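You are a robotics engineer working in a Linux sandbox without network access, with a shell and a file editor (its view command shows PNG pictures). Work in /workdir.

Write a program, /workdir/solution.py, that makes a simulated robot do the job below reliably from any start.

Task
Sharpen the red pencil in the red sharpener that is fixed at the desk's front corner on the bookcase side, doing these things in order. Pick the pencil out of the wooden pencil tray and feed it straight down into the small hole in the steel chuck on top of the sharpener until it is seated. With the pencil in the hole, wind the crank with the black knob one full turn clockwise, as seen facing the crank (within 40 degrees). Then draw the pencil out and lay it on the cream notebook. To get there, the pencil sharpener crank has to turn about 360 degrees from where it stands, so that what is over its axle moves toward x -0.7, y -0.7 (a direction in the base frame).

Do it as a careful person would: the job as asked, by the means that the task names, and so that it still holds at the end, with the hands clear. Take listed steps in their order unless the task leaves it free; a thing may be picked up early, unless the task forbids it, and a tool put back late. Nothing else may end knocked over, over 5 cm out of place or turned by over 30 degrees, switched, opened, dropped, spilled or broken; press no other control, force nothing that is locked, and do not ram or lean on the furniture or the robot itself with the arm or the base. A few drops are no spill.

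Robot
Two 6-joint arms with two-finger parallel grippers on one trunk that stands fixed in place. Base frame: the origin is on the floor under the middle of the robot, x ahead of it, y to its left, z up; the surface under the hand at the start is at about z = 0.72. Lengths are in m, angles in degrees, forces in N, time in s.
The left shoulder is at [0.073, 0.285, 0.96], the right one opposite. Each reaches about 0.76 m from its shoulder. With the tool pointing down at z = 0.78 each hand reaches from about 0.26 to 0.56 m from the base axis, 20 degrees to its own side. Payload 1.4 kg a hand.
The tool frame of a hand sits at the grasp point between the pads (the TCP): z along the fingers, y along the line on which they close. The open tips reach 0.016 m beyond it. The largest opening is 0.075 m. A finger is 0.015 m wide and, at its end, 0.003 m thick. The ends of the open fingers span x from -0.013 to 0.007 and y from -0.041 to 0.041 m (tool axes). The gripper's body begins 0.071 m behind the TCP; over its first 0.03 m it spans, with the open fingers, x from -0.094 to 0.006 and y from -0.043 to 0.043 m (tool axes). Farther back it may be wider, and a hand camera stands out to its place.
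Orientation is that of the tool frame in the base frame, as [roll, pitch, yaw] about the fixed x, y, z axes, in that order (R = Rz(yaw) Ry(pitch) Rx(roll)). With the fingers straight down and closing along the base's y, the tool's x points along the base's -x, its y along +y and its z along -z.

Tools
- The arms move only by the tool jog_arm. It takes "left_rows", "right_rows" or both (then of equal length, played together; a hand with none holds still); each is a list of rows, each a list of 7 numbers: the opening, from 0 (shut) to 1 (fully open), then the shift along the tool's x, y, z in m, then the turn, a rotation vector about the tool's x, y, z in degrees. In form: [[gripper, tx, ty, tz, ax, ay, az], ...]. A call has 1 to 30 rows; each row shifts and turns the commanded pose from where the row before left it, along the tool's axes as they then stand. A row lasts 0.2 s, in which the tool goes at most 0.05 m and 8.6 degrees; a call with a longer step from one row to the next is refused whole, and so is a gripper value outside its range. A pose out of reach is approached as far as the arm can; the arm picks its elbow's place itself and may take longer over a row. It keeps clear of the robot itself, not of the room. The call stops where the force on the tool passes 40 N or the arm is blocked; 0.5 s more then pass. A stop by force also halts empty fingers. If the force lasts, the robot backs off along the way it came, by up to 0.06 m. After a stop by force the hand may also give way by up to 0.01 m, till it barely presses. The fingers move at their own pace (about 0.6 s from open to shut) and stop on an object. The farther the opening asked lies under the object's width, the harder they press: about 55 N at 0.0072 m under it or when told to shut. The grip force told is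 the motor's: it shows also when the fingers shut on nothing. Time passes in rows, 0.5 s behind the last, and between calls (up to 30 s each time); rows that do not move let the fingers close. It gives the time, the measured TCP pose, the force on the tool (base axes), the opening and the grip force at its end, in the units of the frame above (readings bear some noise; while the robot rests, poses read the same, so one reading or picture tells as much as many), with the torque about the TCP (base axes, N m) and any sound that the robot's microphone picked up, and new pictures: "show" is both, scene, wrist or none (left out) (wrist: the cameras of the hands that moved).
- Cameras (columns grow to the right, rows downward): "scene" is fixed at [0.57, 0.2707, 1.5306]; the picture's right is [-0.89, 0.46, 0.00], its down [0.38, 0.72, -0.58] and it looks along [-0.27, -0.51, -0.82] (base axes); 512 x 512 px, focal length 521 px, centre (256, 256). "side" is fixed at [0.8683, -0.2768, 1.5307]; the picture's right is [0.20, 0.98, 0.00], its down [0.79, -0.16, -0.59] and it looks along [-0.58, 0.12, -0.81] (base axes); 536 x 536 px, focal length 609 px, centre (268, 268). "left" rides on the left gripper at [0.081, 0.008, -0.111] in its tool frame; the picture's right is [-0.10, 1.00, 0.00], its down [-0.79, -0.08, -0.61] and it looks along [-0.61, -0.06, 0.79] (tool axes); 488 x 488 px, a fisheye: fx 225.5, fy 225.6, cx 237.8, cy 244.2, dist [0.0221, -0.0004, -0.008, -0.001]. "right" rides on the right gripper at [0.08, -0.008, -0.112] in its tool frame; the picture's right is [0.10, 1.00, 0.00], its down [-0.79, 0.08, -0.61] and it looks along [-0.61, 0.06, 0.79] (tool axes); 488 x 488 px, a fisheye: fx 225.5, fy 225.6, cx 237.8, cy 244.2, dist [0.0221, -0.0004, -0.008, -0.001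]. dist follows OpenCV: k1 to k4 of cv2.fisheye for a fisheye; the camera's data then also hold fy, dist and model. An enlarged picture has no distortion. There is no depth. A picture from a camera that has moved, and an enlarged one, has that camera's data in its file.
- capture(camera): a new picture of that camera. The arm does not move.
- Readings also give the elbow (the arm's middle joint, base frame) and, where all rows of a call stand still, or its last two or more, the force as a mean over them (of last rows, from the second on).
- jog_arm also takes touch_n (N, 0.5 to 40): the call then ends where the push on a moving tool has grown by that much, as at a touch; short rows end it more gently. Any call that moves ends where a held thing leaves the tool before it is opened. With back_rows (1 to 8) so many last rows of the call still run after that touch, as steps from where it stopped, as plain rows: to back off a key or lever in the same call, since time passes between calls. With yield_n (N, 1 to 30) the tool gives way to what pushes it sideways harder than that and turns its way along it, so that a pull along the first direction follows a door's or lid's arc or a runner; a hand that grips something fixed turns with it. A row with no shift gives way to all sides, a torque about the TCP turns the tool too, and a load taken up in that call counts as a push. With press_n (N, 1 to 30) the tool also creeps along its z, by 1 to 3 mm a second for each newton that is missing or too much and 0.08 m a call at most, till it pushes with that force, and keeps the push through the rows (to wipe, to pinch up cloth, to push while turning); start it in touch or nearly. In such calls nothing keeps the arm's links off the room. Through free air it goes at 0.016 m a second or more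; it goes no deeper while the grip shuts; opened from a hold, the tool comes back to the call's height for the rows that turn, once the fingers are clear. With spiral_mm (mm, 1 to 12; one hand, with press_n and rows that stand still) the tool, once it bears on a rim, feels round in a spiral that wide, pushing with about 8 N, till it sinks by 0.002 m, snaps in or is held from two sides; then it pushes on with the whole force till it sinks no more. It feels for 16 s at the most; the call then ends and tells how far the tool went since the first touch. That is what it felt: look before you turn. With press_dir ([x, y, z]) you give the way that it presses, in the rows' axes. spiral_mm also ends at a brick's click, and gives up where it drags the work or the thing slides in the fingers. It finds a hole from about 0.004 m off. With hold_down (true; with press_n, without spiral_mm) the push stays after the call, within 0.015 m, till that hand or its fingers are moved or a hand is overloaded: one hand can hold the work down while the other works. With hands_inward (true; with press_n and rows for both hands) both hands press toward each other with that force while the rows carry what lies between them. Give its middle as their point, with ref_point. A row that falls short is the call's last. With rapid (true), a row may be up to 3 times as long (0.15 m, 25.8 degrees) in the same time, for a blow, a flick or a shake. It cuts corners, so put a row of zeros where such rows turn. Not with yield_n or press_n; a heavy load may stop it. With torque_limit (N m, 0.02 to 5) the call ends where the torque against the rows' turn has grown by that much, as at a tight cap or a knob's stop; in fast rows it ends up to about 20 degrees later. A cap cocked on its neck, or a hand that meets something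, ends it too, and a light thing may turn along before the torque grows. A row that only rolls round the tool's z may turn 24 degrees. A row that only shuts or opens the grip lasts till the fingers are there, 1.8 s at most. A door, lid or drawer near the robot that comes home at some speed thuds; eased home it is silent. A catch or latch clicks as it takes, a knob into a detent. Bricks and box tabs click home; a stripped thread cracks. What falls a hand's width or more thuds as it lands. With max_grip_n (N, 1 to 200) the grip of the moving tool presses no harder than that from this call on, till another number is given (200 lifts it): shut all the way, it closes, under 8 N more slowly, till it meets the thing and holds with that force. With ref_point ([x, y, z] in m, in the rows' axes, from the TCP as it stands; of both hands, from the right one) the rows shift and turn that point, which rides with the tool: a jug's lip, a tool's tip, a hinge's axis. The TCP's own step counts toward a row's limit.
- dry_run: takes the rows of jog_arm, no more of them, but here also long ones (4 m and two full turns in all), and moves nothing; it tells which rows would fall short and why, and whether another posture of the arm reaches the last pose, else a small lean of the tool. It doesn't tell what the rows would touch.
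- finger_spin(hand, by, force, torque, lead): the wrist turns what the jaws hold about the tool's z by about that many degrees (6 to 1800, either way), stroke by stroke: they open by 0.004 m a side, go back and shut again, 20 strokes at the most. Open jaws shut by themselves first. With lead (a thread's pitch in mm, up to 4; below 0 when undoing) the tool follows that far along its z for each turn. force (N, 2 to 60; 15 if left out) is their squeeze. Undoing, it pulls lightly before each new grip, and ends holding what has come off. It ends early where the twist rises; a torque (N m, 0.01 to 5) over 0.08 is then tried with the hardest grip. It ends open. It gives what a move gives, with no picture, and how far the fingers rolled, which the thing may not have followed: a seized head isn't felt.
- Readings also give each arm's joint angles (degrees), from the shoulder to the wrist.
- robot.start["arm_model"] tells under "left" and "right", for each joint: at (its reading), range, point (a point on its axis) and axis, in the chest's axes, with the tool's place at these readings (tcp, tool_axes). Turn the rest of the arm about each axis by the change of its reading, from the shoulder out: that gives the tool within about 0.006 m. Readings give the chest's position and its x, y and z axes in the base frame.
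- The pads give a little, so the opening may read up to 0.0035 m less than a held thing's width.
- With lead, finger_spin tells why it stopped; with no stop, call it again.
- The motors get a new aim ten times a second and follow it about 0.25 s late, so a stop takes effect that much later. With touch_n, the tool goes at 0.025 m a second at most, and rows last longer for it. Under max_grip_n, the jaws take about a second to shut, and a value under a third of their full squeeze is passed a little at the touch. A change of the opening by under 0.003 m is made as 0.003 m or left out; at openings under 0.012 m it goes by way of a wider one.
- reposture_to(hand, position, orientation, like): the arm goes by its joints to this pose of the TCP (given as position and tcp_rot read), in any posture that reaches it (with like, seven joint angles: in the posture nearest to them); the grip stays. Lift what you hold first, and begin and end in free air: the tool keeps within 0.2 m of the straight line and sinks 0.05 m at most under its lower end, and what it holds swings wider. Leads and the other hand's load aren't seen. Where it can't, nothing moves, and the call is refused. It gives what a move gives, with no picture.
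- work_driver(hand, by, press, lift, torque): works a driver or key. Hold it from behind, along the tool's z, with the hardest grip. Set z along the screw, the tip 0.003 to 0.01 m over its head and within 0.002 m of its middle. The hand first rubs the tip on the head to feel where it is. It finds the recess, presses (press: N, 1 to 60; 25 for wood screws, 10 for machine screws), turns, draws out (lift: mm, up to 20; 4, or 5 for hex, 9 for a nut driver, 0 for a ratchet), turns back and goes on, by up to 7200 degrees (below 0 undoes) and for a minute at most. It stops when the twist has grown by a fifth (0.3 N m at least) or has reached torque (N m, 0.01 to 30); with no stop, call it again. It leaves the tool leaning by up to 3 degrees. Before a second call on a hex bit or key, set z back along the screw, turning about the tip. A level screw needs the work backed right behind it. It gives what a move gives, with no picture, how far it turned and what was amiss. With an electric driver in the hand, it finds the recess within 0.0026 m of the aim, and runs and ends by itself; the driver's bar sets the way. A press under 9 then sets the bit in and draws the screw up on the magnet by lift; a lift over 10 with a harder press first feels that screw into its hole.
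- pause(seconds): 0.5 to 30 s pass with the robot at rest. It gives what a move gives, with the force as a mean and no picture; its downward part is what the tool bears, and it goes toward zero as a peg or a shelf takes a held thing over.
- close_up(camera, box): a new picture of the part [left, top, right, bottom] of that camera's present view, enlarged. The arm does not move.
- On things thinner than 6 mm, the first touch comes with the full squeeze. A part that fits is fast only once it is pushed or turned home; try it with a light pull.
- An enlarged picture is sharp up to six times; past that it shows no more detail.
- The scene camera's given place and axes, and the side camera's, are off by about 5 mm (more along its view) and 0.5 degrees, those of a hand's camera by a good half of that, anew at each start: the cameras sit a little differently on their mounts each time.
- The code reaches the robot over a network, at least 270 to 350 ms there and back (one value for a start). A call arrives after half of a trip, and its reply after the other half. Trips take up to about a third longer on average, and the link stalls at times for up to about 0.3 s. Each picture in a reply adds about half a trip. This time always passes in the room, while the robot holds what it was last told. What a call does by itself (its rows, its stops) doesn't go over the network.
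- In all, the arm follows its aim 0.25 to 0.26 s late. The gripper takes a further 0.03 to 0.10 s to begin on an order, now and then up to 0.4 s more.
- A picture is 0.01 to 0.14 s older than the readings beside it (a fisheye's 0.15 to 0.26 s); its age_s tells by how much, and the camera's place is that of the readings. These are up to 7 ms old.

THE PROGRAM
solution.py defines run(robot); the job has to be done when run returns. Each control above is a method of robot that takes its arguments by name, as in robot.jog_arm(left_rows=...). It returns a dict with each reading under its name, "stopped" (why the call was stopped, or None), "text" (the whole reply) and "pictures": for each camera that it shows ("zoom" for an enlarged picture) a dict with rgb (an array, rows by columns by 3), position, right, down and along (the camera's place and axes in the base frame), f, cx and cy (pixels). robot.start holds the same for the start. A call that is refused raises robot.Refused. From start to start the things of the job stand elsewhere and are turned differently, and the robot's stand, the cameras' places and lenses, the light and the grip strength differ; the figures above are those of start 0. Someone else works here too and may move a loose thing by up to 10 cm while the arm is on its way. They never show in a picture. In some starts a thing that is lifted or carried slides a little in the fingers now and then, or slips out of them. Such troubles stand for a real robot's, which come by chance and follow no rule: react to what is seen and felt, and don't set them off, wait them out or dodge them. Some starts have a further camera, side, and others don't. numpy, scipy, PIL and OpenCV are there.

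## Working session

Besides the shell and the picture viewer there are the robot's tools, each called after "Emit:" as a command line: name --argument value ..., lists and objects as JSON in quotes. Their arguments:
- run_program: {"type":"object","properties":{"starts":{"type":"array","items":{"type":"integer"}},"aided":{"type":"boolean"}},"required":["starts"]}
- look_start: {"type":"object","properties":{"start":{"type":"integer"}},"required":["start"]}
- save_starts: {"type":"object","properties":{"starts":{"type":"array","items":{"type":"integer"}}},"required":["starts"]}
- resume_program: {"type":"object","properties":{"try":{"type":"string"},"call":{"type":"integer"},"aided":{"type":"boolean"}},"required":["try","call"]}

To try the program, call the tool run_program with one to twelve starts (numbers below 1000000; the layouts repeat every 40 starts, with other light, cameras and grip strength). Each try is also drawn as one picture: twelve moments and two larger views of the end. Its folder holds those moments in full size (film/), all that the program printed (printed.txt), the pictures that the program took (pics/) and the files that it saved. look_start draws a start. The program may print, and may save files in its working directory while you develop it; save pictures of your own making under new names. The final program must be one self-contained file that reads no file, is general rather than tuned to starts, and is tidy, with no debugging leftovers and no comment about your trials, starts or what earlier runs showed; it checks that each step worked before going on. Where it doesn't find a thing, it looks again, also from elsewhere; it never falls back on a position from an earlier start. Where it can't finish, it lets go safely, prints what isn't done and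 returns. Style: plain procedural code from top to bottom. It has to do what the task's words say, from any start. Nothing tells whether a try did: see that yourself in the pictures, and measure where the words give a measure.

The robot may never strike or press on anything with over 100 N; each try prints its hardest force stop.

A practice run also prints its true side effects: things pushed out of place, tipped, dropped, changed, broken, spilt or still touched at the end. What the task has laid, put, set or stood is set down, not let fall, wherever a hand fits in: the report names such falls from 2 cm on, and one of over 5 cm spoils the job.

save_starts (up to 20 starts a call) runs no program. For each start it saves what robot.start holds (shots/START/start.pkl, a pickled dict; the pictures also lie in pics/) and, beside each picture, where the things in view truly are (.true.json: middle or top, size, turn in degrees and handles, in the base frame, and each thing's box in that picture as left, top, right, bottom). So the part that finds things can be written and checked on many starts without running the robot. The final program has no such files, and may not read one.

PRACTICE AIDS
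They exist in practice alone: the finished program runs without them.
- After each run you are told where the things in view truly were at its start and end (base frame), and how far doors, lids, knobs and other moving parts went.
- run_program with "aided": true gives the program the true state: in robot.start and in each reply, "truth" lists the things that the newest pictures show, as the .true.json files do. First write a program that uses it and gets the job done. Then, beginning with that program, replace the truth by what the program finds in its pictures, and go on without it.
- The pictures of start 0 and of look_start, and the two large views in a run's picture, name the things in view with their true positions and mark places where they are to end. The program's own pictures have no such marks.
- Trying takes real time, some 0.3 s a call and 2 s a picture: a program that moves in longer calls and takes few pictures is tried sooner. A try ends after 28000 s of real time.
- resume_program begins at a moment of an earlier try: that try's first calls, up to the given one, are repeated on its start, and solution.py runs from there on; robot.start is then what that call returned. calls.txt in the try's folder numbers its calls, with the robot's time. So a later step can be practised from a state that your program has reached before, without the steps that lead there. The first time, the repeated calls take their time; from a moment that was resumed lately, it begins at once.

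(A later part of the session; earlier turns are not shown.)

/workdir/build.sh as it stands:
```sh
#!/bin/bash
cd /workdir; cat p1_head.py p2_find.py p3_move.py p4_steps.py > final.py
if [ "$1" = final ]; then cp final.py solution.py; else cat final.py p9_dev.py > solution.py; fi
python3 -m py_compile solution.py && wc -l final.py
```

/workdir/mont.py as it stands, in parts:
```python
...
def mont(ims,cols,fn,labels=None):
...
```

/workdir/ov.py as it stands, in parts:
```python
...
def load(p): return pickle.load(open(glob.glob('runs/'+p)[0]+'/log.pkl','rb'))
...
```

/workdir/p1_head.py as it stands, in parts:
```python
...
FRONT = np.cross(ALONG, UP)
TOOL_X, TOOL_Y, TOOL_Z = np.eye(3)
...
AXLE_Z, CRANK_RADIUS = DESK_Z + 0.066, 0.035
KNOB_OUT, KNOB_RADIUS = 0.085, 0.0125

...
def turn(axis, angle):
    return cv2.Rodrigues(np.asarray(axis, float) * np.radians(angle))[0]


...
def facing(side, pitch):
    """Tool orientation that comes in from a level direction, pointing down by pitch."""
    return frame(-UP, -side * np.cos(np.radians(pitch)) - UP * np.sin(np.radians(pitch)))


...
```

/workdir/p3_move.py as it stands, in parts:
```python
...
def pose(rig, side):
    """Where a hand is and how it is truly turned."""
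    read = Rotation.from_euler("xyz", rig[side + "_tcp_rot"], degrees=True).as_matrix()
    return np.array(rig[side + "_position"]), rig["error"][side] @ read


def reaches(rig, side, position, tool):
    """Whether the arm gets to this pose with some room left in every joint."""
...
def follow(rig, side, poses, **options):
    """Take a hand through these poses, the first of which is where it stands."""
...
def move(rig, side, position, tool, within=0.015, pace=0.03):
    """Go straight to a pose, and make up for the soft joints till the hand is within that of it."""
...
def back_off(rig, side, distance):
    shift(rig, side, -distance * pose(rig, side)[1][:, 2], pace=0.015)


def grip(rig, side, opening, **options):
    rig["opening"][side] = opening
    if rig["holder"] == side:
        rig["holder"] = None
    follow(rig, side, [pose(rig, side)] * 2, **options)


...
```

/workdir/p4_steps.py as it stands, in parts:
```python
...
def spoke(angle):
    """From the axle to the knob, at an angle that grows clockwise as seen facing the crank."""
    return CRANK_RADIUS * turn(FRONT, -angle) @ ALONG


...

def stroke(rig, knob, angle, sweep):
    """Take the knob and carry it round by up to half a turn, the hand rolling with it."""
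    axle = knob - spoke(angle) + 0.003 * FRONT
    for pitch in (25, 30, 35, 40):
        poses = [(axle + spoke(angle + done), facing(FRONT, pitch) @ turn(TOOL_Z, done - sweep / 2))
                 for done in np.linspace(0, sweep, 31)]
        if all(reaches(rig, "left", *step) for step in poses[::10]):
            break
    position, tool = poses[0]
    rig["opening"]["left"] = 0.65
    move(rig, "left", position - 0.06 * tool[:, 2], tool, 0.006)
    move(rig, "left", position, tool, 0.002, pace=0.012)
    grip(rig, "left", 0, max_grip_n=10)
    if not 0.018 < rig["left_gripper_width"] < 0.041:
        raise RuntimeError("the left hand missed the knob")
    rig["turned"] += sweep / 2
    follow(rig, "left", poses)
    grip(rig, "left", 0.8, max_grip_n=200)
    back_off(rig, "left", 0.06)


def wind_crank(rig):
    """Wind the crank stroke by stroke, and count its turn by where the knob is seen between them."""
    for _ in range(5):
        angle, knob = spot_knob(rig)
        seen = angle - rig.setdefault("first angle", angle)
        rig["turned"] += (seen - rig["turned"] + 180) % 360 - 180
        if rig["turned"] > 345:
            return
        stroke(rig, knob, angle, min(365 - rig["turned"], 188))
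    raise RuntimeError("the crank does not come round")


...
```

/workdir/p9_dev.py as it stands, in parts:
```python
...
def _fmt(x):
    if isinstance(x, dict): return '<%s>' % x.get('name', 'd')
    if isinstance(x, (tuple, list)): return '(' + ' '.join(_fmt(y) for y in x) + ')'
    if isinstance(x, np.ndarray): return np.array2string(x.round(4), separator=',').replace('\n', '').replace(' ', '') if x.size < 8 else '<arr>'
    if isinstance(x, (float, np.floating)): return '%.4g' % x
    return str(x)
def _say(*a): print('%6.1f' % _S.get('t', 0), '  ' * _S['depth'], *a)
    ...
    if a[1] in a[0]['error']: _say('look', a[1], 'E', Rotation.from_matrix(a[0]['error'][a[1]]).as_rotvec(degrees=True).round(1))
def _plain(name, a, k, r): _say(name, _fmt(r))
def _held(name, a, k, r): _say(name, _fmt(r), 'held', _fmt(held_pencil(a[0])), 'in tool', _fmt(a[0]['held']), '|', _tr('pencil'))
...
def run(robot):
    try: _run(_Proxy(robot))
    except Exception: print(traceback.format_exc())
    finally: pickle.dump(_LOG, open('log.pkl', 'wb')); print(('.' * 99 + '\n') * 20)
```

Emit:
resume_program --try "012_start3" --call 112 --aided true

```text
start 3: the program ran to its end; ended at 174 s after 40 calls; force stops 0; side effects: sharpener crank is still touched; picture: runs/016_start3/film.png
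truly, at the start (base frame, m): pencil middle [0.647, -0.266, 0.728], turned -135.0 degrees; sharpener hole top [0.587, 0.035, 0.802], turned -135.0 degrees; pencil sharpener crank middle [0.52, 0.067, 0.786], turned to 0.0 degrees (shut 0.0, open 360.0); stamp book middle [0.537, -0.159, 0.726], turned -102.0 degrees; music box lid middle [0.298, -0.468, 0.796], turned to -0.0 degrees (shut 0.0, open 100.0); alarm clock hour button middle [0.19, -0.552, 0.782], slid to -0.0 (shut 0.0, open 0.002); alarm clock minute button middle [0.162, -0.57, 0.782], slid to -0.0 (shut 0.0, open 0.002); music box crank middle [0.237, -0.427, 0.758], turned to 0.1 degrees (shut 0.0, open 360.0); alarm switch middle [0.128, -0.592, 0.787], slid to 0.0 (shut 0.0, open 0.016); music box middle [0.3, -0.47, 0.755], turned -135.0 degrees; alarm clock middle [0.152, -0.576, 0.75], turned -147.0 degrees; snake plant middle [0.29, -0.686, 0.97], turned 45.0 degrees; coin purse middle [0.343, -0.301, 0.733]; receipt drawer middle [0.196, -0.496, 0.626], slid to 0.0 (shut 0.0, open 0.296); desk calendar middle [0.561, -0.451, 0.785], turned -135.0 degrees; shavings drawer middle [0.575, 0.047, 0.74], slid to 0.0 (shut 0.0, open 0.051)
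truly, at the end (base frame, m): pencil middle [0.586, 0.04, 0.88], turned 30.0 degrees; sharpener hole top [0.587, 0.035, 0.802], turned -135.0 degrees; pencil sharpener crank middle [0.52, 0.067, 0.785], turned to 362.3 degrees (shut 0.0, open 360.0); stamp book middle [0.537, -0.159, 0.726], turned -102.0 degrees; shavings drawer middle [0.575, 0.047, 0.74], slid to 0.0 (shut 0.0, open 0.051); letter drawer middle [0.508, -0.182, 0.624], slid to 0.0 (shut 0.0, open 0.296); pencil middle [0.633, -0.251, 0.728], turned -135.0 degrees; guide book middle [0.795, -0.216, 0.815], turned -135.0 degrees; pencil tray middle [0.646, -0.267, 0.726], turned 45.0 degrees; guide book middle [0.817, -0.195, 0.815], turned -135.0 degrees; guide book middle [0.838, -0.173, 0.815], turned -135.0 degrees; pencil middle [0.661, -0.28, 0.728], turned -135.0 degrees; coin purse middle [0.343, -0.301, 0.733]
truly, parts that move: pencil sharpener crank turns from 0 (shut) to 360 (open) degrees: 0 at the start, 0 to 362.3 on the way, 362.3 at the end; music box lid turns from 0 (shut) to 100 (open) degrees: -0 at the start, -0 to -0 on the way, -0 at the end; alarm clock hour button slides from 0 (shut) to 2 (open) mm: -0 at the start, -0 to -0 on the way, -0 at the end; alarm clock minute button slides from 0 (shut) to 2 (open) mm: -0 at the start, -0 to -0 on the way, -0 at the end; music box crank turns from 0 (shut) to 360 (open) degrees: 0.1 at the start, 0.1 to 0.1 on the way, 0.1 at the end; alarm switch slides from 0 (shut) to 16 (open) mm: 0 at the start, 0 to 0 on the way, 0 at the end; receipt drawer slides from 0 (shut) to 296 (open) mm: 0 at the start, 0 to 0 on the way, 0 at the end; shavings drawer slides from 0 (shut) to 51 (open) mm: 0 at the start, 0 to 0 on the way, 0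 at the end
135.6 [0.5575 0.1117 0.7933] 0.049 0.1 [0.5, 0.6, -0.3] [(180.0, [[0.554, 0.118, 0.786]])]
138.5 [0.5566 0.1123 0.7916] 0.0308 16.4 [-0.4, 0.3, 0.6] [(178.2, [[0.554, 0.118, 0.785]])]
[0.5542 0.1106 0.8024] [-2. -1.  2.] 141.0 [0.5567 0.1117 0.8026] 0.0297 9.3 [3.6, 0.0, -3.1] [(193.6, [[0.553, 0.117, 0.794]])]
[0.5511 0.1077 0.8098] [-5. -2. -1.] 144.6 [0.5542 0.1088 0.8127] 0.028 16.4 [3.8, 1.9, -1.4] [(208.4, [[0.551, 0.115, 0.803]])]
[0.5467 0.1036 0.8159] [-8. -3. -6.] 147.7 [0.5509 0.1055 0.8185] 0.0258 13.7 [2.2, 4.0, 1.0] [(218.2, [[0.548, 0.113, 0.808]])]
[0.5414 0.0985 0.8202] [-10.  -4.  -8.] 150.1 [0.5469 0.0995 0.8254] 0.0252 10.4 [4.2, 3.7, 0.4] [(231.9, [[0.544, 0.108, 0.814]])]
[0.5356 0.0928 0.8225] [-13.  -3. -11.] 152.7 [0.5416 0.0928 0.8297] 0.0244 13.2 [2.7, 1.1, 1.3] [(243.8, [[0.54, 0.104, 0.817]])]
[0.5295 0.0868 0.8226] [-14.  -0. -16.] 155.2 [0.5372 0.0876 0.8301] 0.0235 8.4 [2.4, 2.7, 3.1] [(253.0, [[0.536, 0.1, 0.819]])]
[0.5237 0.0809 0.8205] [-17.  -1. -20.] 157.7 [0.5307 0.0801 0.8316] 0.0232 16.6 [-0.5, 3.2, 5.0] [(267.9, [[0.53, 0.094, 0.821]])]
[0.5185 0.0756 0.8164] [-16.   2. -26.] 160.7 [0.5232 0.0718 0.8296] 0.0238 16.7 [-5.4, 4.6, 9.0] [(284.8, [[0.523, 0.087, 0.82]])]
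[0.5143 0.0712 0.8105] [-11.  10. -28.] 163.7 [0.5154 0.064  0.8184] 0.0255 17.4 [-7.7, 0.9, 8.5] [(314.3, [[0.512, 0.076, 0.811]])]
[0.5112 0.0679 0.8033] [ -6.  15. -23.] 167.2 [0.5124 0.0614 0.811 ] 0.0274 17.8 [-5.5, -0.7, 5.4] [(329.5, [[0.508, 0.072, 0.804]])]
[0.5096 0.066  0.7951] [ -4.  16. -21.] 170.7 [0.5103 0.06   0.8023] 0.0283 16.6 [-3.1, -2.3, 3.7] [(345.6, [[0.505, 0.069, 0.795]])]
[0.5096 0.0657 0.7865] [ -2.  15. -20.] 173.7 [0.51   0.0603 0.7935] 0.0286 17.1 [-4.5, -0.4, 4.6] [(362.2, [[0.504, 0.069, 0.785]])]
```

```bash
cd /workdir && python3 -c "
import pickle,mont,numpy as np,cv2,glob
I=pickle.load(open(sorted(glob.glob('runs/*_start3/ims.pkl'))[-1],'rb'))
mont.mont([cv2.resize((255*(i[140:320,150:330]/255.)**0.6).astype(np.uint8),None,fx=1.2,fy=1.2,interpolation=cv2.INTER_CUBIC) for i in I],5,'v/a.png')"
```

```text
(no output)
```

View /workdir/v/a.png

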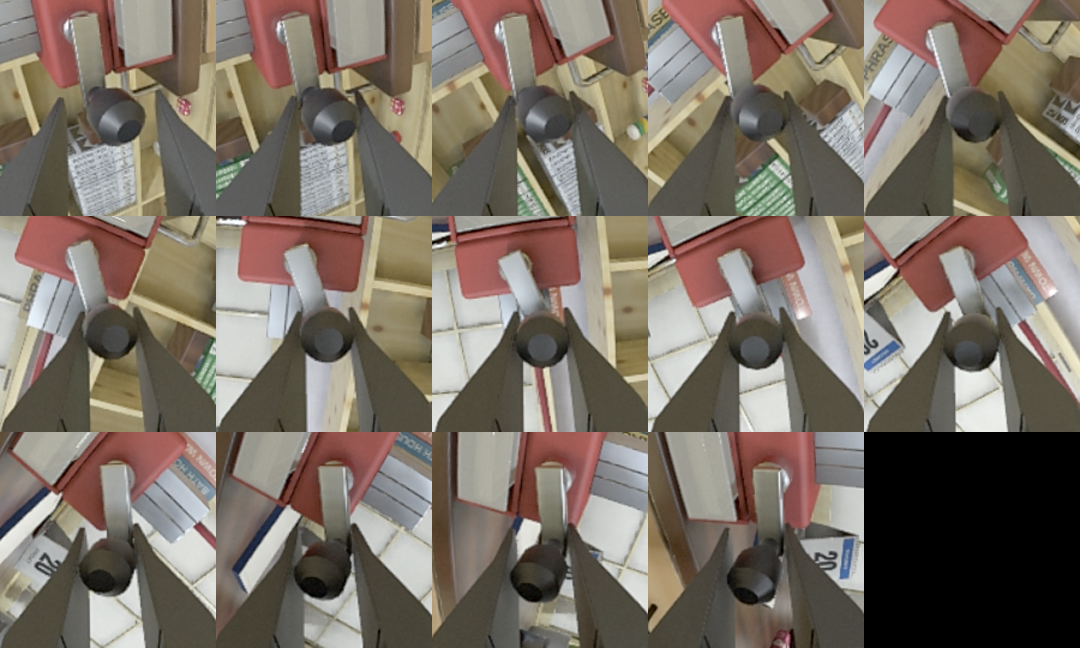

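```bash
cd /workdir && python3 - <<'EOF'
s=open('p4_steps.py').read()
a=s.index('def stroke'); b=s.index('def wind_crank')
s=s[:a]+'''def stroke(rig, knob, angle, sweep):
    """Take the knob and carry it round by up to half a turn, the hand rolling with it.

    The command leads the hand by a bounded amount, enough for the joints' friction but too
    little to fight the crank's own circle.
    """
    axle, marks = knob - spoke(angle) + 0.003 * FRONT, np.linspace(0, sweep, 2 + int(sweep / 8))
    for pitch in (25, 30, 35, 40):
        tools = [facing(FRONT, pitch) @ turn(TOOL_Z, done - sweep / 2) for done in marks]
        poses = [(axle + spoke(angle + done) + 0.002 * tool[:, 0], tool) for done, tool in zip(marks, tools)]
        if all(reaches(rig, "left", *step) for step in poses[::7] + poses[-1:]):
            break
    position, tool = poses[0]
    rig["opening"]["left"] = 0.65
    move(rig, "left", position - 0.06 * tool[:, 2], tool, 0.006)
    move(rig, "left", position, tool, 0.002, pace=0.012)
    grip(rig, "left", 0, max_grip_n=15)
    if not 0.018 < rig["left_gripper_width"] < 0.041:
        raise RuntimeError("the left hand missed the knob")
    rig["turned"] += sweep / 2
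    lead = np.zeros(3)
    for last, (position, tool) in zip(poses, poses[1:]):
        change = last[0] - pose(rig, "left")[0] - 0.45 * lead
        lead += change
        follow(rig, "left", [last, (position + change, tool)])
    grip(rig, "left", 0.8, max_grip_n=200)
    back_off(rig, "left", 0.06)


'''+s[b:]
open('p4_steps.py','w').write(s)
s=open('p1_head.py').read()
s=s.replace('KNOB_OUT, KNOB_RADIUS = 0.085','KNOB_OUT, KNOB_RADIUS = 0.082')
open('p1_head.py','w').write(s)
s=open('p9_dev.py').read()
s=s.replace("print(('.' * 99 + '\\n') * 20)","print('.' * 2100)")
s=s.replace("def _plain(name, a, k, r): _say(name, _fmt(r))","def _plain(name, a, k, r): _say(name, _fmt(r), _S['truth'].get('pencil sharpener crank', {}).get('now') if name == 'spot_knob' else '')")
open('p9_dev.py','w').write(s)
EOF
./build.sh
```

```text
948 final.py
```

Emit:
run_program --starts '[5,6,7,8,9,10]' --aided true

```text
start 5: the program ran to its end; ended at 246 s after 205 calls; force stops 0; side effects: none; picture: runs/017_start5/film.png
truly, at the start (base frame, m): pencil middle [0.574, -0.338, 0.728], turned -135.0 degrees; sharpener hole top [0.516, -0.035, 0.802], turned -135.0 degrees; pencil sharpener crank middle [0.449, -0.004, 0.786], turned to 0.0 degrees (shut 0.0, open 360.0); stamp book middle [0.435, -0.267, 0.726], turned -23.0 degrees; coin purse middle [0.272, -0.371, 0.733]; music box lid middle [0.228, -0.539, 0.796], turned to -0.0 degrees (shut 0.0, open 100.0); shavings drawer middle [0.504, -0.024, 0.74], slid to 0.0 (shut 0.0, open 0.051); music box crank middle [0.166, -0.498, 0.758], turned to 0.1 degrees (shut 0.0, open 360.0); desk calendar middle [0.488, -0.523, 0.785], turned -135.0 degrees; music box middle [0.23, -0.541, 0.755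], turned -135.0 degrees; pencil middle [0.56, -0.324, 0.728], turned -135.0 degrees; pencil tray middle [0.573, -0.339, 0.726], turned 45.0 degrees; pencil middle [0.588, -0.352, 0.728], turned -135.0 degrees; letter drawer middle [0.437, -0.253, 0.624], slid to 0.0 (shut 0.0, open 0.296); alarm clock hour button middle [0.119, -0.622, 0.782], slid to -0.0 (shut 0.0, open 0.002)
truly, at the end (base frame, m): pencil middle [0.439, -0.275, 0.736], turned -77.0 degrees; sharpener hole top [0.516, -0.035, 0.802], turned -135.0 degrees; pencil sharpener crank middle [0.449, -0.003, 0.78], turned to 372.7 degrees (shut 0.0, open 360.0); stamp book middle [0.435, -0.267, 0.726], turned -23.0 degrees; shavings drawer middle [0.504, -0.024, 0.74], slid to 0.0 (shut 0.0, open 0.051); pencil middle [0.56, -0.324, 0.728], turned -135.0 degrees; pencil tray middle [0.573, -0.339, 0.726], turned 45.0 degrees; pencil middle [0.588, -0.352, 0.728], turned -135.0 degrees; coin purse middle [0.272, -0.371, 0.733]; letter drawer middle [0.437, -0.253, 0.624], slid to 0.0 (shut 0.0, open 0.296); guide book middle [0.725, -0.286, 0.815], turned -135.0 degrees; desk calendar middle [0.488, -0.523, 0.785], turned -135.0 degrees; guide book middle [0.746, -0.265, 0.815], turned -135.0 degrees; guide book middle [0.767, -0.244, 0.815], turned -135.0 degrees; music box lid middle [0.228, -0.539, 0.796], turned to -0.0 degrees (shut 0.0, open 100.0); music box middle [0.23, -0.541, 0.755], turned -135.0 degrees
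truly, parts that move: pencil sharpener crank turns from 0 (shut) to 360 (open) degrees: 0 at the start, 0 to 372.7 on the way, 372.7 at the end; music box lid turns from 0 (shut) to 100 (open) degrees: -0 at the start, -0 to -0 on the way, -0 at the end; shavings drawer slides from 0 (shut) to 51 (open) mm: 0 at the start, 0 to 0 on the way, 0 at the end; music box crank turns from 0 (shut) to 360 (open) degrees: 0.1 at the start, 0.1 to 0.1 on the way, 0.1 at the end; letter drawer slides from 0 (shut) to 296 (open) mm: 0 at the start, 0 to 0 on the way, 0 at the end; alarm clock hour button slides from 0 (shut) to 2 (open) mm: -0 at the start, -0 to -0 on the way, -0 at the end
2,0.7275] [0.225,-0.9744,0.]) score 0.96 | centre=[0.439, -0.275, 0.736] yaw=-77.0 tilt=90 foot_top_z=[0.732, 0.739]
 244.9  trace_shaft right [[0.4566,-0.3382,0.7275],[0.4223,-0.1932,0.7275]] score 0.96 | centre=[0.439, -0.275, 0.736] yaw=-77.0 tilt=90 foot_top_z=[0.732, 0.739]
 244.9  cone_contrast 0.3934 
 244.9  cone_contrast -0.005202 
Done: the pencil is sharpened and lies on the notebook.
..............................................................................................................................................................................................................................................................................................................................................................................................................................................................................................................................................................................................................................................................................................................................................................................................................................................................................................................................................................................................................................................................................................................................................................................................................................................................................................................................................................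......................................................................................................................................................................................................................................................................................................................................................................................................................................................................................................................................................................................................................................................................................................................................................................................................................

start 6: the program ran to its end; ended at 255 s after 208 calls; force stops 0; side effects: none; picture: runs/017_start6/film.png
truly, at the start (base frame, m): pencil middle [0.573, -0.268, 0.728], turned -135.0 degrees; sharpener hole top [0.516, 0.035, 0.802], turned -135.0 degrees; pencil sharpener crank middle [0.449, 0.067, 0.786], turned to 0.0 degrees (shut 0.0, open 360.0); stamp book middle [0.482, -0.178, 0.726], turned 124.0 degrees; music box lid middle [0.228, -0.468, 0.796], turned to -0.0 degrees (shut 0.0, open 100.0); alarm clock hour button middle [0.119, -0.552, 0.782], slid to -0.0 (shut 0.0, open 0.002); music box crank middle [0.166, -0.427, 0.758], turned to 0.1 degrees (shut 0.0, open 360.0); music box middle [0.23, -0.47, 0.755], turned -135.0 degrees; alarm clock minute button middle [0.091, -0.57, 0.782], slid to -0.0 (shut 0.0, open 0.002); snake plant middle [0.219, -0.686, 0.97], turned 45.0 degrees; alarm switch middle [0.058, -0.592, 0.787], slid to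 0.0 (shut 0.0, open 0.016); alarm clock middle [0.081, -0.576, 0.75], turned -147.0 degrees; shavings drawer middle [0.504, 0.047, 0.74], slid to 0.0 (shut 0.0, open 0.051); coin purse middle [0.272, -0.301, 0.733]; desk calendar middle [0.487, -0.453, 0.785], turned -135.0 degrees; receipt drawer middle [0.125, -0.496, 0.626], slid to 0.0 (shut 0.0, open 0.296)
truly, at the end (base frame, m): pencil middle [0.488, -0.18, 0.736], turned -116.0 degrees; sharpener hole top [0.516, 0.035, 0.802], turned -135.0 degrees; pencil sharpener crank middle [0.449, 0.067, 0.784], turned to 365.5 degrees (shut 0.0, open 360.0); stamp book middle [0.482, -0.178, 0.726], turned 124.0 degrees; shavings drawer middle [0.504, 0.047, 0.74], slid to 0.0 (shut 0.0, open 0.051); pencil middle [0.559, -0.254, 0.728], turned -135.0 degrees; pencil tray middle [0.572, -0.27, 0.726], turned 45.0 degrees; pencil middle [0.587, -0.283, 0.728], turned -135.0 degrees; guide book middle [0.725, -0.216, 0.815], turned -135.0 degrees; guide book middle [0.746, -0.195, 0.815], turned -135.0 degrees; letter drawer middle [0.437, -0.182, 0.624], slid to 0.0 (shut 0.0, open 0.296); guide book middle [0.767, -0.173, 0.815], turned -135.0 degrees; coin purse middle [0.272, -0.301, 0.733]; desk calendar middle [0.487, -0.453, 0.785], turned -135.0 degrees; music box lid middle [0.228, -0.468, 0.796], turned to -0.0 degrees (shut 0.0, open 100.0); music box middle [0.23, -0.47, 0.755], turned -135.0 degrees
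truly, parts that move: pencil sharpener crank turns from 0 (shut) to 360 (open) degrees: 0 at the start, 0 to 365.5 on the way, 365.5 at the end; music box lid turns from 0 (shut) to 100 (open) degrees: -0 at the start, -0 to -0 on the way, -0 at the end; alarm clock hour button slides from 0 (shut) to 2 (open) mm: -0 at the start, -0 to -0 on the way, -0 at the end; music box crank turns from 0 (shut) to 360 (open) degrees: 0.1 at the start, 0.1 to 0.1 on the way, 0.1 at the end; alarm clock minute button slides from 0 (shut) to 2 (open) mm: -0 at the start, -0 to -0 on the way, -0 at the end; alarm switch slides from 0 (shut) to 16 (open) mm: 0 at the start, 0 to 0 on the way, 0 at the end; shavings drawer slides from 0 (shut) to 51 (open) mm: 0 at the start, 0 to 0 on the way, 0 at the end; receipt drawer slides from 0 (shut) to 296 (open) mm: 0 at the start, 0 to 0 on the way, 0 at the end
1727,0.7275] [-0.4226,-0.9063,0.]) score 0.95 | centre=[0.488, -0.18, 0.736] yaw=-116.0 tilt=90 foot_top_z=[0.732, 0.739]
 253.2  trace_shaft right [[0.459,-0.2357,0.7275],[0.524,-0.1005,0.7275]] score 0.95 | centre=[0.488, -0.18, 0.736] yaw=-116.0 tilt=90 foot_top_z=[0.732, 0.739]
 253.2  cone_contrast 0.28 
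 253.2  cone_contrast 0.008932 
Done: the pencil is sharpened and lies on the notebook.
....................................................................................................................................................................................................................................................................................................................................................................................................................................................................................................................................................................................................................................................................................................................................................................................................................................................................................................................................................................................................................................................................................................................................................................................................................................................................................................................................................................................................................................................................................................................................................................................................................................................................................................................................................................................................................................................................................................................................................................................................................................................................................................................................................................................

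start 7: the program ran to its end; ended at 252 s after 212 calls; force stops 0; side effects: none; picture: runs/017_start7/film.png
truly, at the start (base frame, m): pencil middle [0.565, -0.276, 0.728], turned -135.0 degrees; sharpener hole top [0.516, 0.035, 0.802], turned -135.0 degrees; pencil sharpener crank middle [0.449, 0.067, 0.786], turned to 0.0 degrees (shut 0.0, open 360.0); stamp book middle [0.469, -0.158, 0.726], turned 59.0 degrees; coin purse middle [0.272, -0.301, 0.733]; music box lid middle [0.228, -0.468, 0.796], turned to -0.0 degrees (shut 0.0, open 100.0); desk calendar middle [0.479, -0.461, 0.785], turned -135.0 degrees; music box crank middle [0.166, -0.427, 0.758], turned to 0.1 degrees (shut 0.0, open 360.0); pencil middle [0.551, -0.262, 0.728], turned -135.0 degrees; music box middle [0.23, -0.47, 0.755], turned -135.0 degrees; shavings drawer middle [0.504, 0.047, 0.74], slid to 0.0 (shut 0.0, open 0.051); pencil tray middle [0.564, -0.277, 0.726], turned 45.0 degrees; pencil middle [0.579, -0.29, 0.728], turned -135.0 degrees; letter drawer middle [0.437, -0.182, 0.624], slid to 0.0 (shut 0.0, open 0.296); alarm clock hour button middle [0.119, -0.552, 0.782], slid to -0.0 (shut 0.0, open 0.002); guide book middle [0.725, -0.216, 0.815], turned -135.0 degrees
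truly, at the end (base frame, m): pencil middle [0.471, -0.157, 0.736], turned -176.0 degrees; sharpener hole top [0.516, 0.035, 0.802], turned -135.0 degrees; pencil sharpener crank middle [0.449, 0.067, 0.784], turned to 364.2 degrees (shut 0.0, open 360.0); stamp book middle [0.47, -0.157, 0.726], turned 59.0 degrees; shavings drawer middle [0.504, 0.047, 0.74], slid to 0.0 (shut 0.0, open 0.051); pencil middle [0.552, -0.262, 0.728], turned -135.0 degrees; pencil tray middle [0.565, -0.278, 0.726], turned 45.0 degrees; pencil middle [0.58, -0.291, 0.728], turned -135.0 degrees; coin purse middle [0.272, -0.301, 0.733]; letter drawer middle [0.437, -0.182, 0.624], slid to 0.0 (shut 0.0, open 0.296); guide book middle [0.725, -0.216, 0.815], turned -135.0 degrees; desk calendar middle [0.479, -0.461, 0.785], turned -135.0 degrees; guide book middle [0.746, -0.195, 0.815], turned -135.0 degrees; guide book middle [0.767, -0.173, 0.815], turned -135.0 degrees; music box lid middle [0.228, -0.468, 0.796], turned to -0.0 degrees (shut 0.0, open 100.0); music box middle [0.23, -0.47, 0.755], turned -135.0 degrees
truly, parts that move: pencil sharpener crank turns from 0 (shut) to 360 (open) degrees: 0 at the start, 0 to 364.2 on the way, 364.2 at the end; music box lid turns from 0 (shut) to 100 (open) degrees: -0 at the start, -0 to -0 on the way, -0 at the end; music box crank turns from 0 (shut) to 360 (open) degrees: 0.1 at the start, 0.1 to 0.1 on the way, 0.1 at the end; shavings drawer slides from 0 (shut) to 51 (open) mm: 0 at the start, 0 to 0 on the way, 0 at the end; letter drawer slides from 0 (shut) to 296 (open) mm: 0 at the start, 0 to 0 on the way, 0 at the end; alarm clock hour button slides from 0 (shut) to 2 (open) mm: -0 at the start, -0 to -0 on the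 way, -0 at the end
,0.7275] [-0.9962,-0.0872,0.]) score 0.90 | centre=[0.471, -0.157, 0.736] yaw=-176.0 tilt=90 foot_top_z=[0.732, 0.739]
 250.9  trace_shaft right [[0.4122,-0.1546,0.7275],[0.5618,-0.1439,0.7275]] score 0.90 | centre=[0.471, -0.157, 0.736] yaw=-176.0 tilt=90 foot_top_z=[0.732, 0.739]
 250.9  cone_contrast 0.2991 
 250.9  cone_contrast 0.8718 
Done: the pencil is sharpened and lies on the notebook.
.............................................................................................................................................................................................................................................................................................................................................................................................................................................................................................................................................................................................................................................................................................................................................................................................................................................................................................................................................................................................................................................................................................................................................................................................................................................................................................................................................................................................................................................................................................................................................................................................................................................................................................................................................................................................................................................................................................................................................................................................................................................................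.......................................................................................................................

start 8: the program ran to its end; ended at 255 s after 209 calls; force stops 0; side effects: none; picture: runs/017_start8/film.png
truly, at the start (base frame, m): pencil middle [0.524, -0.388, 0.728], turned -135.0 degrees; sharpener hole top [0.516, -0.035, 0.802], turned -135.0 degrees; pencil sharpener crank middle [0.449, -0.004, 0.786], turned to 0.0 degrees (shut 0.0, open 360.0); stamp book middle [0.449, -0.255, 0.726], turned -16.0 degrees; music box lid middle [0.228, -0.539, 0.796], turned to -0.0 degrees (shut 0.0, open 100.0); alarm clock hour button middle [0.119, -0.622, 0.782], slid to -0.0 (shut 0.0, open 0.002); music box crank middle [0.166, -0.498, 0.758], turned to 0.1 degrees (shut 0.0, open 360.0); music box middle [0.23, -0.541, 0.755], turned -135.0 degrees; alarm clock minute button middle [0.091, -0.64, 0.782], slid to -0.0 (shut 0.0, open 0.002); alarm switch middle [0.058, -0.662, 0.787], slid to 0.0 (shut 0.0, open 0.016); alarm clock middle [0.081, -0.647, 0.75], turned -147.0 degrees; snake plant middle [0.219, -0.757, 0.97], turned 45.0 degrees; coin purse middle [0.272, -0.371, 0.733]; desk calendar middle [0.438, -0.573, 0.785], turned -135.0 degrees; shavings drawer middle [0.504, -0.024, 0.74], slid to 0.0 (shut 0.0, open 0.051); receipt drawer middle [0.126, -0.567, 0.626], slid to 0.0 (shut 0.0, open 0.296)
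truly, at the end (base frame, m): pencil middle [0.454, -0.259, 0.736], turned -75.0 degrees; sharpener hole top [0.516, -0.035, 0.802], turned -135.0 degrees; pencil sharpener crank middle [0.449, -0.004, 0.784], turned to 364.4 degrees (shut 0.0, open 360.0); stamp book middle [0.448, -0.256, 0.726], turned -16.0 degrees; shavings drawer middle [0.504, -0.024, 0.74], slid to 0.0 (shut 0.0, open 0.051); pencil middle [0.511, -0.374, 0.728], turned -135.0 degrees; pencil tray middle [0.524, -0.389, 0.726], turned 45.0 degrees; pencil middle [0.539, -0.402, 0.728], turned -135.0 degrees; guide book middle [0.725, -0.286, 0.815], turned -135.0 degrees; letter drawer middle [0.437, -0.253, 0.624], slid to 0.0 (shut 0.0, open 0.296); coin purse middle [0.272, -0.371, 0.733]; guide book middle [0.746, -0.265, 0.815], turned -135.0 degrees; guide book middle [0.767, -0.244, 0.815], turned -135.0 degrees; desk calendar middle [0.438, -0.573, 0.785], turned -135.0 degrees; music box lid middle [0.228, -0.539, 0.796], turned to -0.0 degrees (shut 0.0, open 100.0); music box middle [0.23, -0.541, 0.755], turned -135.0 degrees
truly, parts that move: pencil sharpener crank turns from 0 (shut) to 360 (open) degrees: 0 at the start, -0.5 to 365.1 on the way, 364.4 at the end; music box lid turns from 0 (shut) to 100 (open) degrees: -0 at the start, -0 to -0 on the way, -0 at the end; alarm clock hour button slides from 0 (shut) to 2 (open) mm: -0 at the start, -0 to -0 on the way, -0 at the end; music box crank turns from 0 (shut) to 360 (open) degrees: 0.1 at the start, 0.1 to 0.1 on the way, 0.1 at the end; alarm clock minute button slides from 0 (shut) to 2 (open) mm: -0 at the start, -0 to -0 on the way, -0 at the end; alarm switch slides from 0 (shut) to 16 (open) mm: 0 at the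 start, 0 to 0 on the way, 0 at the end; shavings drawer slides from 0 (shut) to 51 (open) mm: 0 at the start, 0 to 0 on the way, 0 at the end; receipt drawer slides from 0 (shut) to 296 (open) mm: 0 at the start, 0 to 0 on the way, 0 at the end
2578,0.7275] [0.2588,-0.9659,0.]) score 0.97 | centre=[0.454, -0.259, 0.736] yaw=-75.0 tilt=90 foot_top_z=[0.732, 0.739]
 253.2  trace_shaft right [[0.4728,-0.3262,0.7275],[0.4349,-0.181,0.7275]] score 0.97 | centre=[0.454, -0.259, 0.736] yaw=-75.0 tilt=90 foot_top_z=[0.732, 0.739]
 253.2  cone_contrast 0.2688 
 253.2  cone_contrast 0.2555 
Done: the pencil is sharpened and lies on the notebook.
...........................................................................................................................................................................................................................................................................................................................................................................................................................................................................................................................................................................................................................................................................................................................................................................................................................................................................................................................................................................................................................................................................................................................................................................................................................................................................................................................................................................................................................................................................................................................................................................................................................................................................................................................................................................................................................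.........................................................................................................................................................................................................................................................................................................................................................

start 9: the program ran to its end; ended at 293 s after 238 calls; force stops 0; side effects: none; picture: runs/017_start9/film.png
truly, at the start (base frame, m): pencil middle [0.596, -0.316, 0.728], turned -135.0 degrees; sharpener hole top [0.552, 0.0, 0.802], turned -135.0 degrees; pencil sharpener crank middle [0.484, 0.032, 0.786], turned to 0.0 degrees (shut 0.0, open 360.0); stamp book middle [0.509, -0.177, 0.726], turned -97.0 degrees; coin purse middle [0.308, -0.336, 0.733]; music box lid middle [0.263, -0.503, 0.796], turned to -0.0 degrees (shut 0.0, open 100.0); music box crank middle [0.201, -0.462, 0.758], turned to 0.1 degrees (shut 0.0, open 360.0); music box middle [0.265, -0.506, 0.755], turned -135.0 degrees; shavings drawer middle [0.54, 0.012, 0.74], slid to 0.0 (shut 0.0, open 0.051); desk calendar middle [0.511, -0.501, 0.785], turned -135.0 degrees; pencil middle [0.582, -0.302, 0.728], turned -135.0 degrees; pencil tray middle [0.595, -0.317, 0.726], turned 45.0 degrees; pencil middle [0.611, -0.33, 0.728], turned -135.0 degrees; alarm clock hour button middle [0.154, -0.587, 0.782], slid to -0.0 (shut 0.0, open 0.002); letter drawer middle [0.472, -0.218, 0.624], slid to 0.0 (shut 0.0, open 0.296); alarm clock minute button middle [0.127, -0.605, 0.782], slid to -0.0 (shut 0.0, open 0.002)
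truly, at the end (base frame, m): pencil middle [0.51, -0.172, 0.736], turned -128.0 degrees; sharpener hole top [0.552, 0.0, 0.802], turned -135.0 degrees; pencil sharpener crank middle [0.488, 0.035, 0.771], turned to 397.3 degrees (shut 0.0, open 360.0); stamp book middle [0.508, -0.178, 0.726], turned -97.0 degrees; shavings drawer middle [0.54, 0.012, 0.74], slid to 0.0 (shut 0.0, open 0.051); pencil middle [0.583, -0.302, 0.728], turned -135.0 degrees; pencil tray middle [0.596, -0.317, 0.726], turned 45.0 degrees; pencil middle [0.611, -0.33, 0.728], turned -135.0 degrees; letter drawer middle [0.472, -0.218, 0.624], slid to 0.0 (shut 0.0, open 0.296); coin purse middle [0.308, -0.336, 0.733]; guide book middle [0.76, -0.251, 0.815], turned -135.0 degrees; guide book middle [0.781, -0.23, 0.815], turned -135.0 degrees; desk calendar middle [0.511, -0.501, 0.785], turned -135.0 degrees; guide book middle [0.803, -0.209, 0.815], turned -135.0 degrees; music box lid middle [0.263, -0.503, 0.796], turned to -0.0 degrees (shut 0.0, open 100.0); music box middle [0.265, -0.506, 0.755], turned -135.0 degrees
truly, parts that move: pencil sharpener crank turns from 0 (shut) to 360 (open) degrees: 0 at the start, 0 to 397.3 on the way, 397.3 at the end; music box lid turns from 0 (shut) to 100 (open) degrees: -0 at the start, -0 to -0 on the way, -0 at the end; music box crank turns from 0 (shut) to 360 (open) degrees: 0.1 at the start, 0.1 to 0.1 on the way, 0.1 at the end; shavings drawer slides from 0 (shut) to 51 (open) mm: 0 at the start, 0 to 0 on the way, 0 at the end; alarm clock hour button slides from 0 (shut) to 2 (open) mm: -0 at the start, -0 to -0 on the way, -0 at the end; letter drawer slides from 0 (shut) to 296 (open) mm: 0 at the start, 0 to 0 on the way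, 0 at the end; alarm clock minute button slides from 0 (shut) to 2 (open) mm: -0 at the start, -0 to -0 on the way, -0 at the end
-0.1726,0.7275] [-0.7986,0.6018,0.]) score 0.95 | centre=[0.51, -0.172, 0.736] yaw=-128.0 tilt=90 foot_top_z=[0.73, 0.741]
 291.3  trace_shaft right [[0.458,-0.1274,0.7275],[0.576,-0.2184,0.7275]] score 0.95 | centre=[0.51, -0.172, 0.736] yaw=-128.0 tilt=90 foot_top_z=[0.73, 0.741]
 291.3  cone_contrast 0.2048 
 291.3  cone_contrast 0.1772 
Done: the pencil is sharpened and lies on the notebook.
..............................................................................................................................................................................................................................................................................................................................................................................................................................................................................................................................................................................................................................................................................................................................................................................................................................................................................................................................................................................................................................................................................................................................................................................................................................................................................................................................................................................................................................................................................................................................................................................................................................................................................................................................................................................................................................................................................................................................................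......................................................................................................................................................................................................................................

start 10: the program ran to its end; ended at 261 s after 218 calls; force stops 0; side effects: none; picture: runs/017_start10/film.png
truly, at the start (base frame, m): pencil middle [0.631, -0.281, 0.728], turned -135.0 degrees; sharpener hole top [0.587, 0.035, 0.802], turned -135.0 degrees; pencil sharpener crank middle [0.52, 0.067, 0.786], turned to 0.0 degrees (shut 0.0, open 360.0); stamp book middle [0.516, -0.173, 0.726], turned 112.0 degrees; music box lid middle [0.298, -0.468, 0.796], turned to -0.0 degrees (shut 0.0, open 100.0); alarm clock hour button middle [0.19, -0.552, 0.782], slid to -0.0 (shut 0.0, open 0.002); alarm clock minute button middle [0.162, -0.57, 0.782], slid to -0.0 (shut 0.0, open 0.002); music box crank middle [0.237, -0.427, 0.758], turned to 0.1 degrees (shut 0.0, open 360.0); alarm switch middle [0.128, -0.592, 0.787], slid to 0.0 (shut 0.0, open 0.016); music box middle [0.3, -0.47, 0.755], turned -135.0 degrees; alarm clock middle [0.152, -0.576, 0.75], turned -147.0 degrees; snake plant middle [0.29, -0.686, 0.97], turned 45.0 degrees; coin purse middle [0.343, -0.301, 0.733]; shavings drawer middle [0.575, 0.047, 0.74], slid to 0.0 (shut 0.0, open 0.051); desk calendar middle [0.545, -0.466, 0.785], turned -135.0 degrees; receipt drawer middle [0.196, -0.496, 0.626], slid to 0.0 (shut 0.0, open 0.296)
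truly, at the end (base frame, m): pencil middle [0.52, -0.18, 0.736], turned -133.0 degrees; sharpener hole top [0.587, 0.035, 0.802], turned -135.0 degrees; pencil sharpener crank middle [0.52, 0.067, 0.783], turned to 367.5 degrees (shut 0.0, open 360.0); stamp book middle [0.516, -0.172, 0.726], turned 112.0 degrees; shavings drawer middle [0.575, 0.047, 0.74], slid to 0.0 (shut 0.0, open 0.051); pencil middle [0.618, -0.268, 0.728], turned -135.0 degrees; pencil tray middle [0.631, -0.283, 0.726], turned 45.0 degrees; pencil middle [0.647, -0.296, 0.728], turned -134.0 degrees; coin purse middle [0.343, -0.301, 0.733]; letter drawer middle [0.508, -0.182, 0.624], slid to 0.0 (shut 0.0, open 0.296); desk calendar middle [0.545, -0.466, 0.785], turned -135.0 degrees; guide book middle [0.795, -0.216, 0.815], turned -135.0 degrees; guide book middle [0.817, -0.195, 0.815], turned -135.0 degrees; guide book middle [0.838, -0.173, 0.815], turned -135.0 degrees; music box lid middle [0.298, -0.468, 0.796], turned to -0.0 degrees (shut 0.0, open 100.0); music box middle [0.3, -0.47, 0.755], turned -135.0 degrees
truly, parts that move: pencil sharpener crank turns from 0 (shut) to 360 (open) degrees: 0 at the start, 0 to 367.5 on the way, 367.5 at the end; music box lid turns from 0 (shut) to 100 (open) degrees: -0 at the start, -0 to -0 on the way, -0 at the end; alarm clock hour button slides from 0 (shut) to 2 (open) mm: -0 at the start, -0 to -0 on the way, -0 at the end; alarm clock minute button slides from 0 (shut) to 2 (open) mm: -0 at the start, -0 to -0 on the way, -0 at the end; music box crank turns from 0 (shut) to 360 (open) degrees: 0.1 at the start, 0.1 to 0.1 on the way, 0.1 at the end; alarm switch slides from 0 (shut) to 16 (open) mm: 0 at the start, 0 to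 0 on the way, 0 at the end; shavings drawer slides from 0 (shut) to 51 (open) mm: 0 at the start, 0 to 0 on the way, 0 at the end; receipt drawer slides from 0 (shut) to 296 (open) mm: 0 at the start, 0 to 0 on the way, 0 at the end
1769,0.7275] [-0.682,-0.7314,0.]) score 0.95 | centre=[0.52, -0.18, 0.736] yaw=-133.0 tilt=90 foot_top_z=[0.732, 0.739]
 259.3  trace_shaft right [[0.4784,-0.2266,0.7275],[0.5816,-0.1177,0.7275]] score 0.95 | centre=[0.52, -0.18, 0.736] yaw=-133.0 tilt=90 foot_top_z=[0.732, 0.739]
 259.3  cone_contrast 0.214 
 259.3  cone_contrast 0.007815 
Done: the pencil is sharpened and lies on the notebook.
.......................................................................................................................................................................................................................................................................................................................................................................................................................................................................................................................................................................................................................................................................................................................................................................................................................................................................................................................................................................................................................................................................................................................................................................................................................................................................................................................................................................................................................................................................................................................................................................................................................................................................................................................................................................................................................................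.............................................................................................................................................................................................................................................................................................................................................
```

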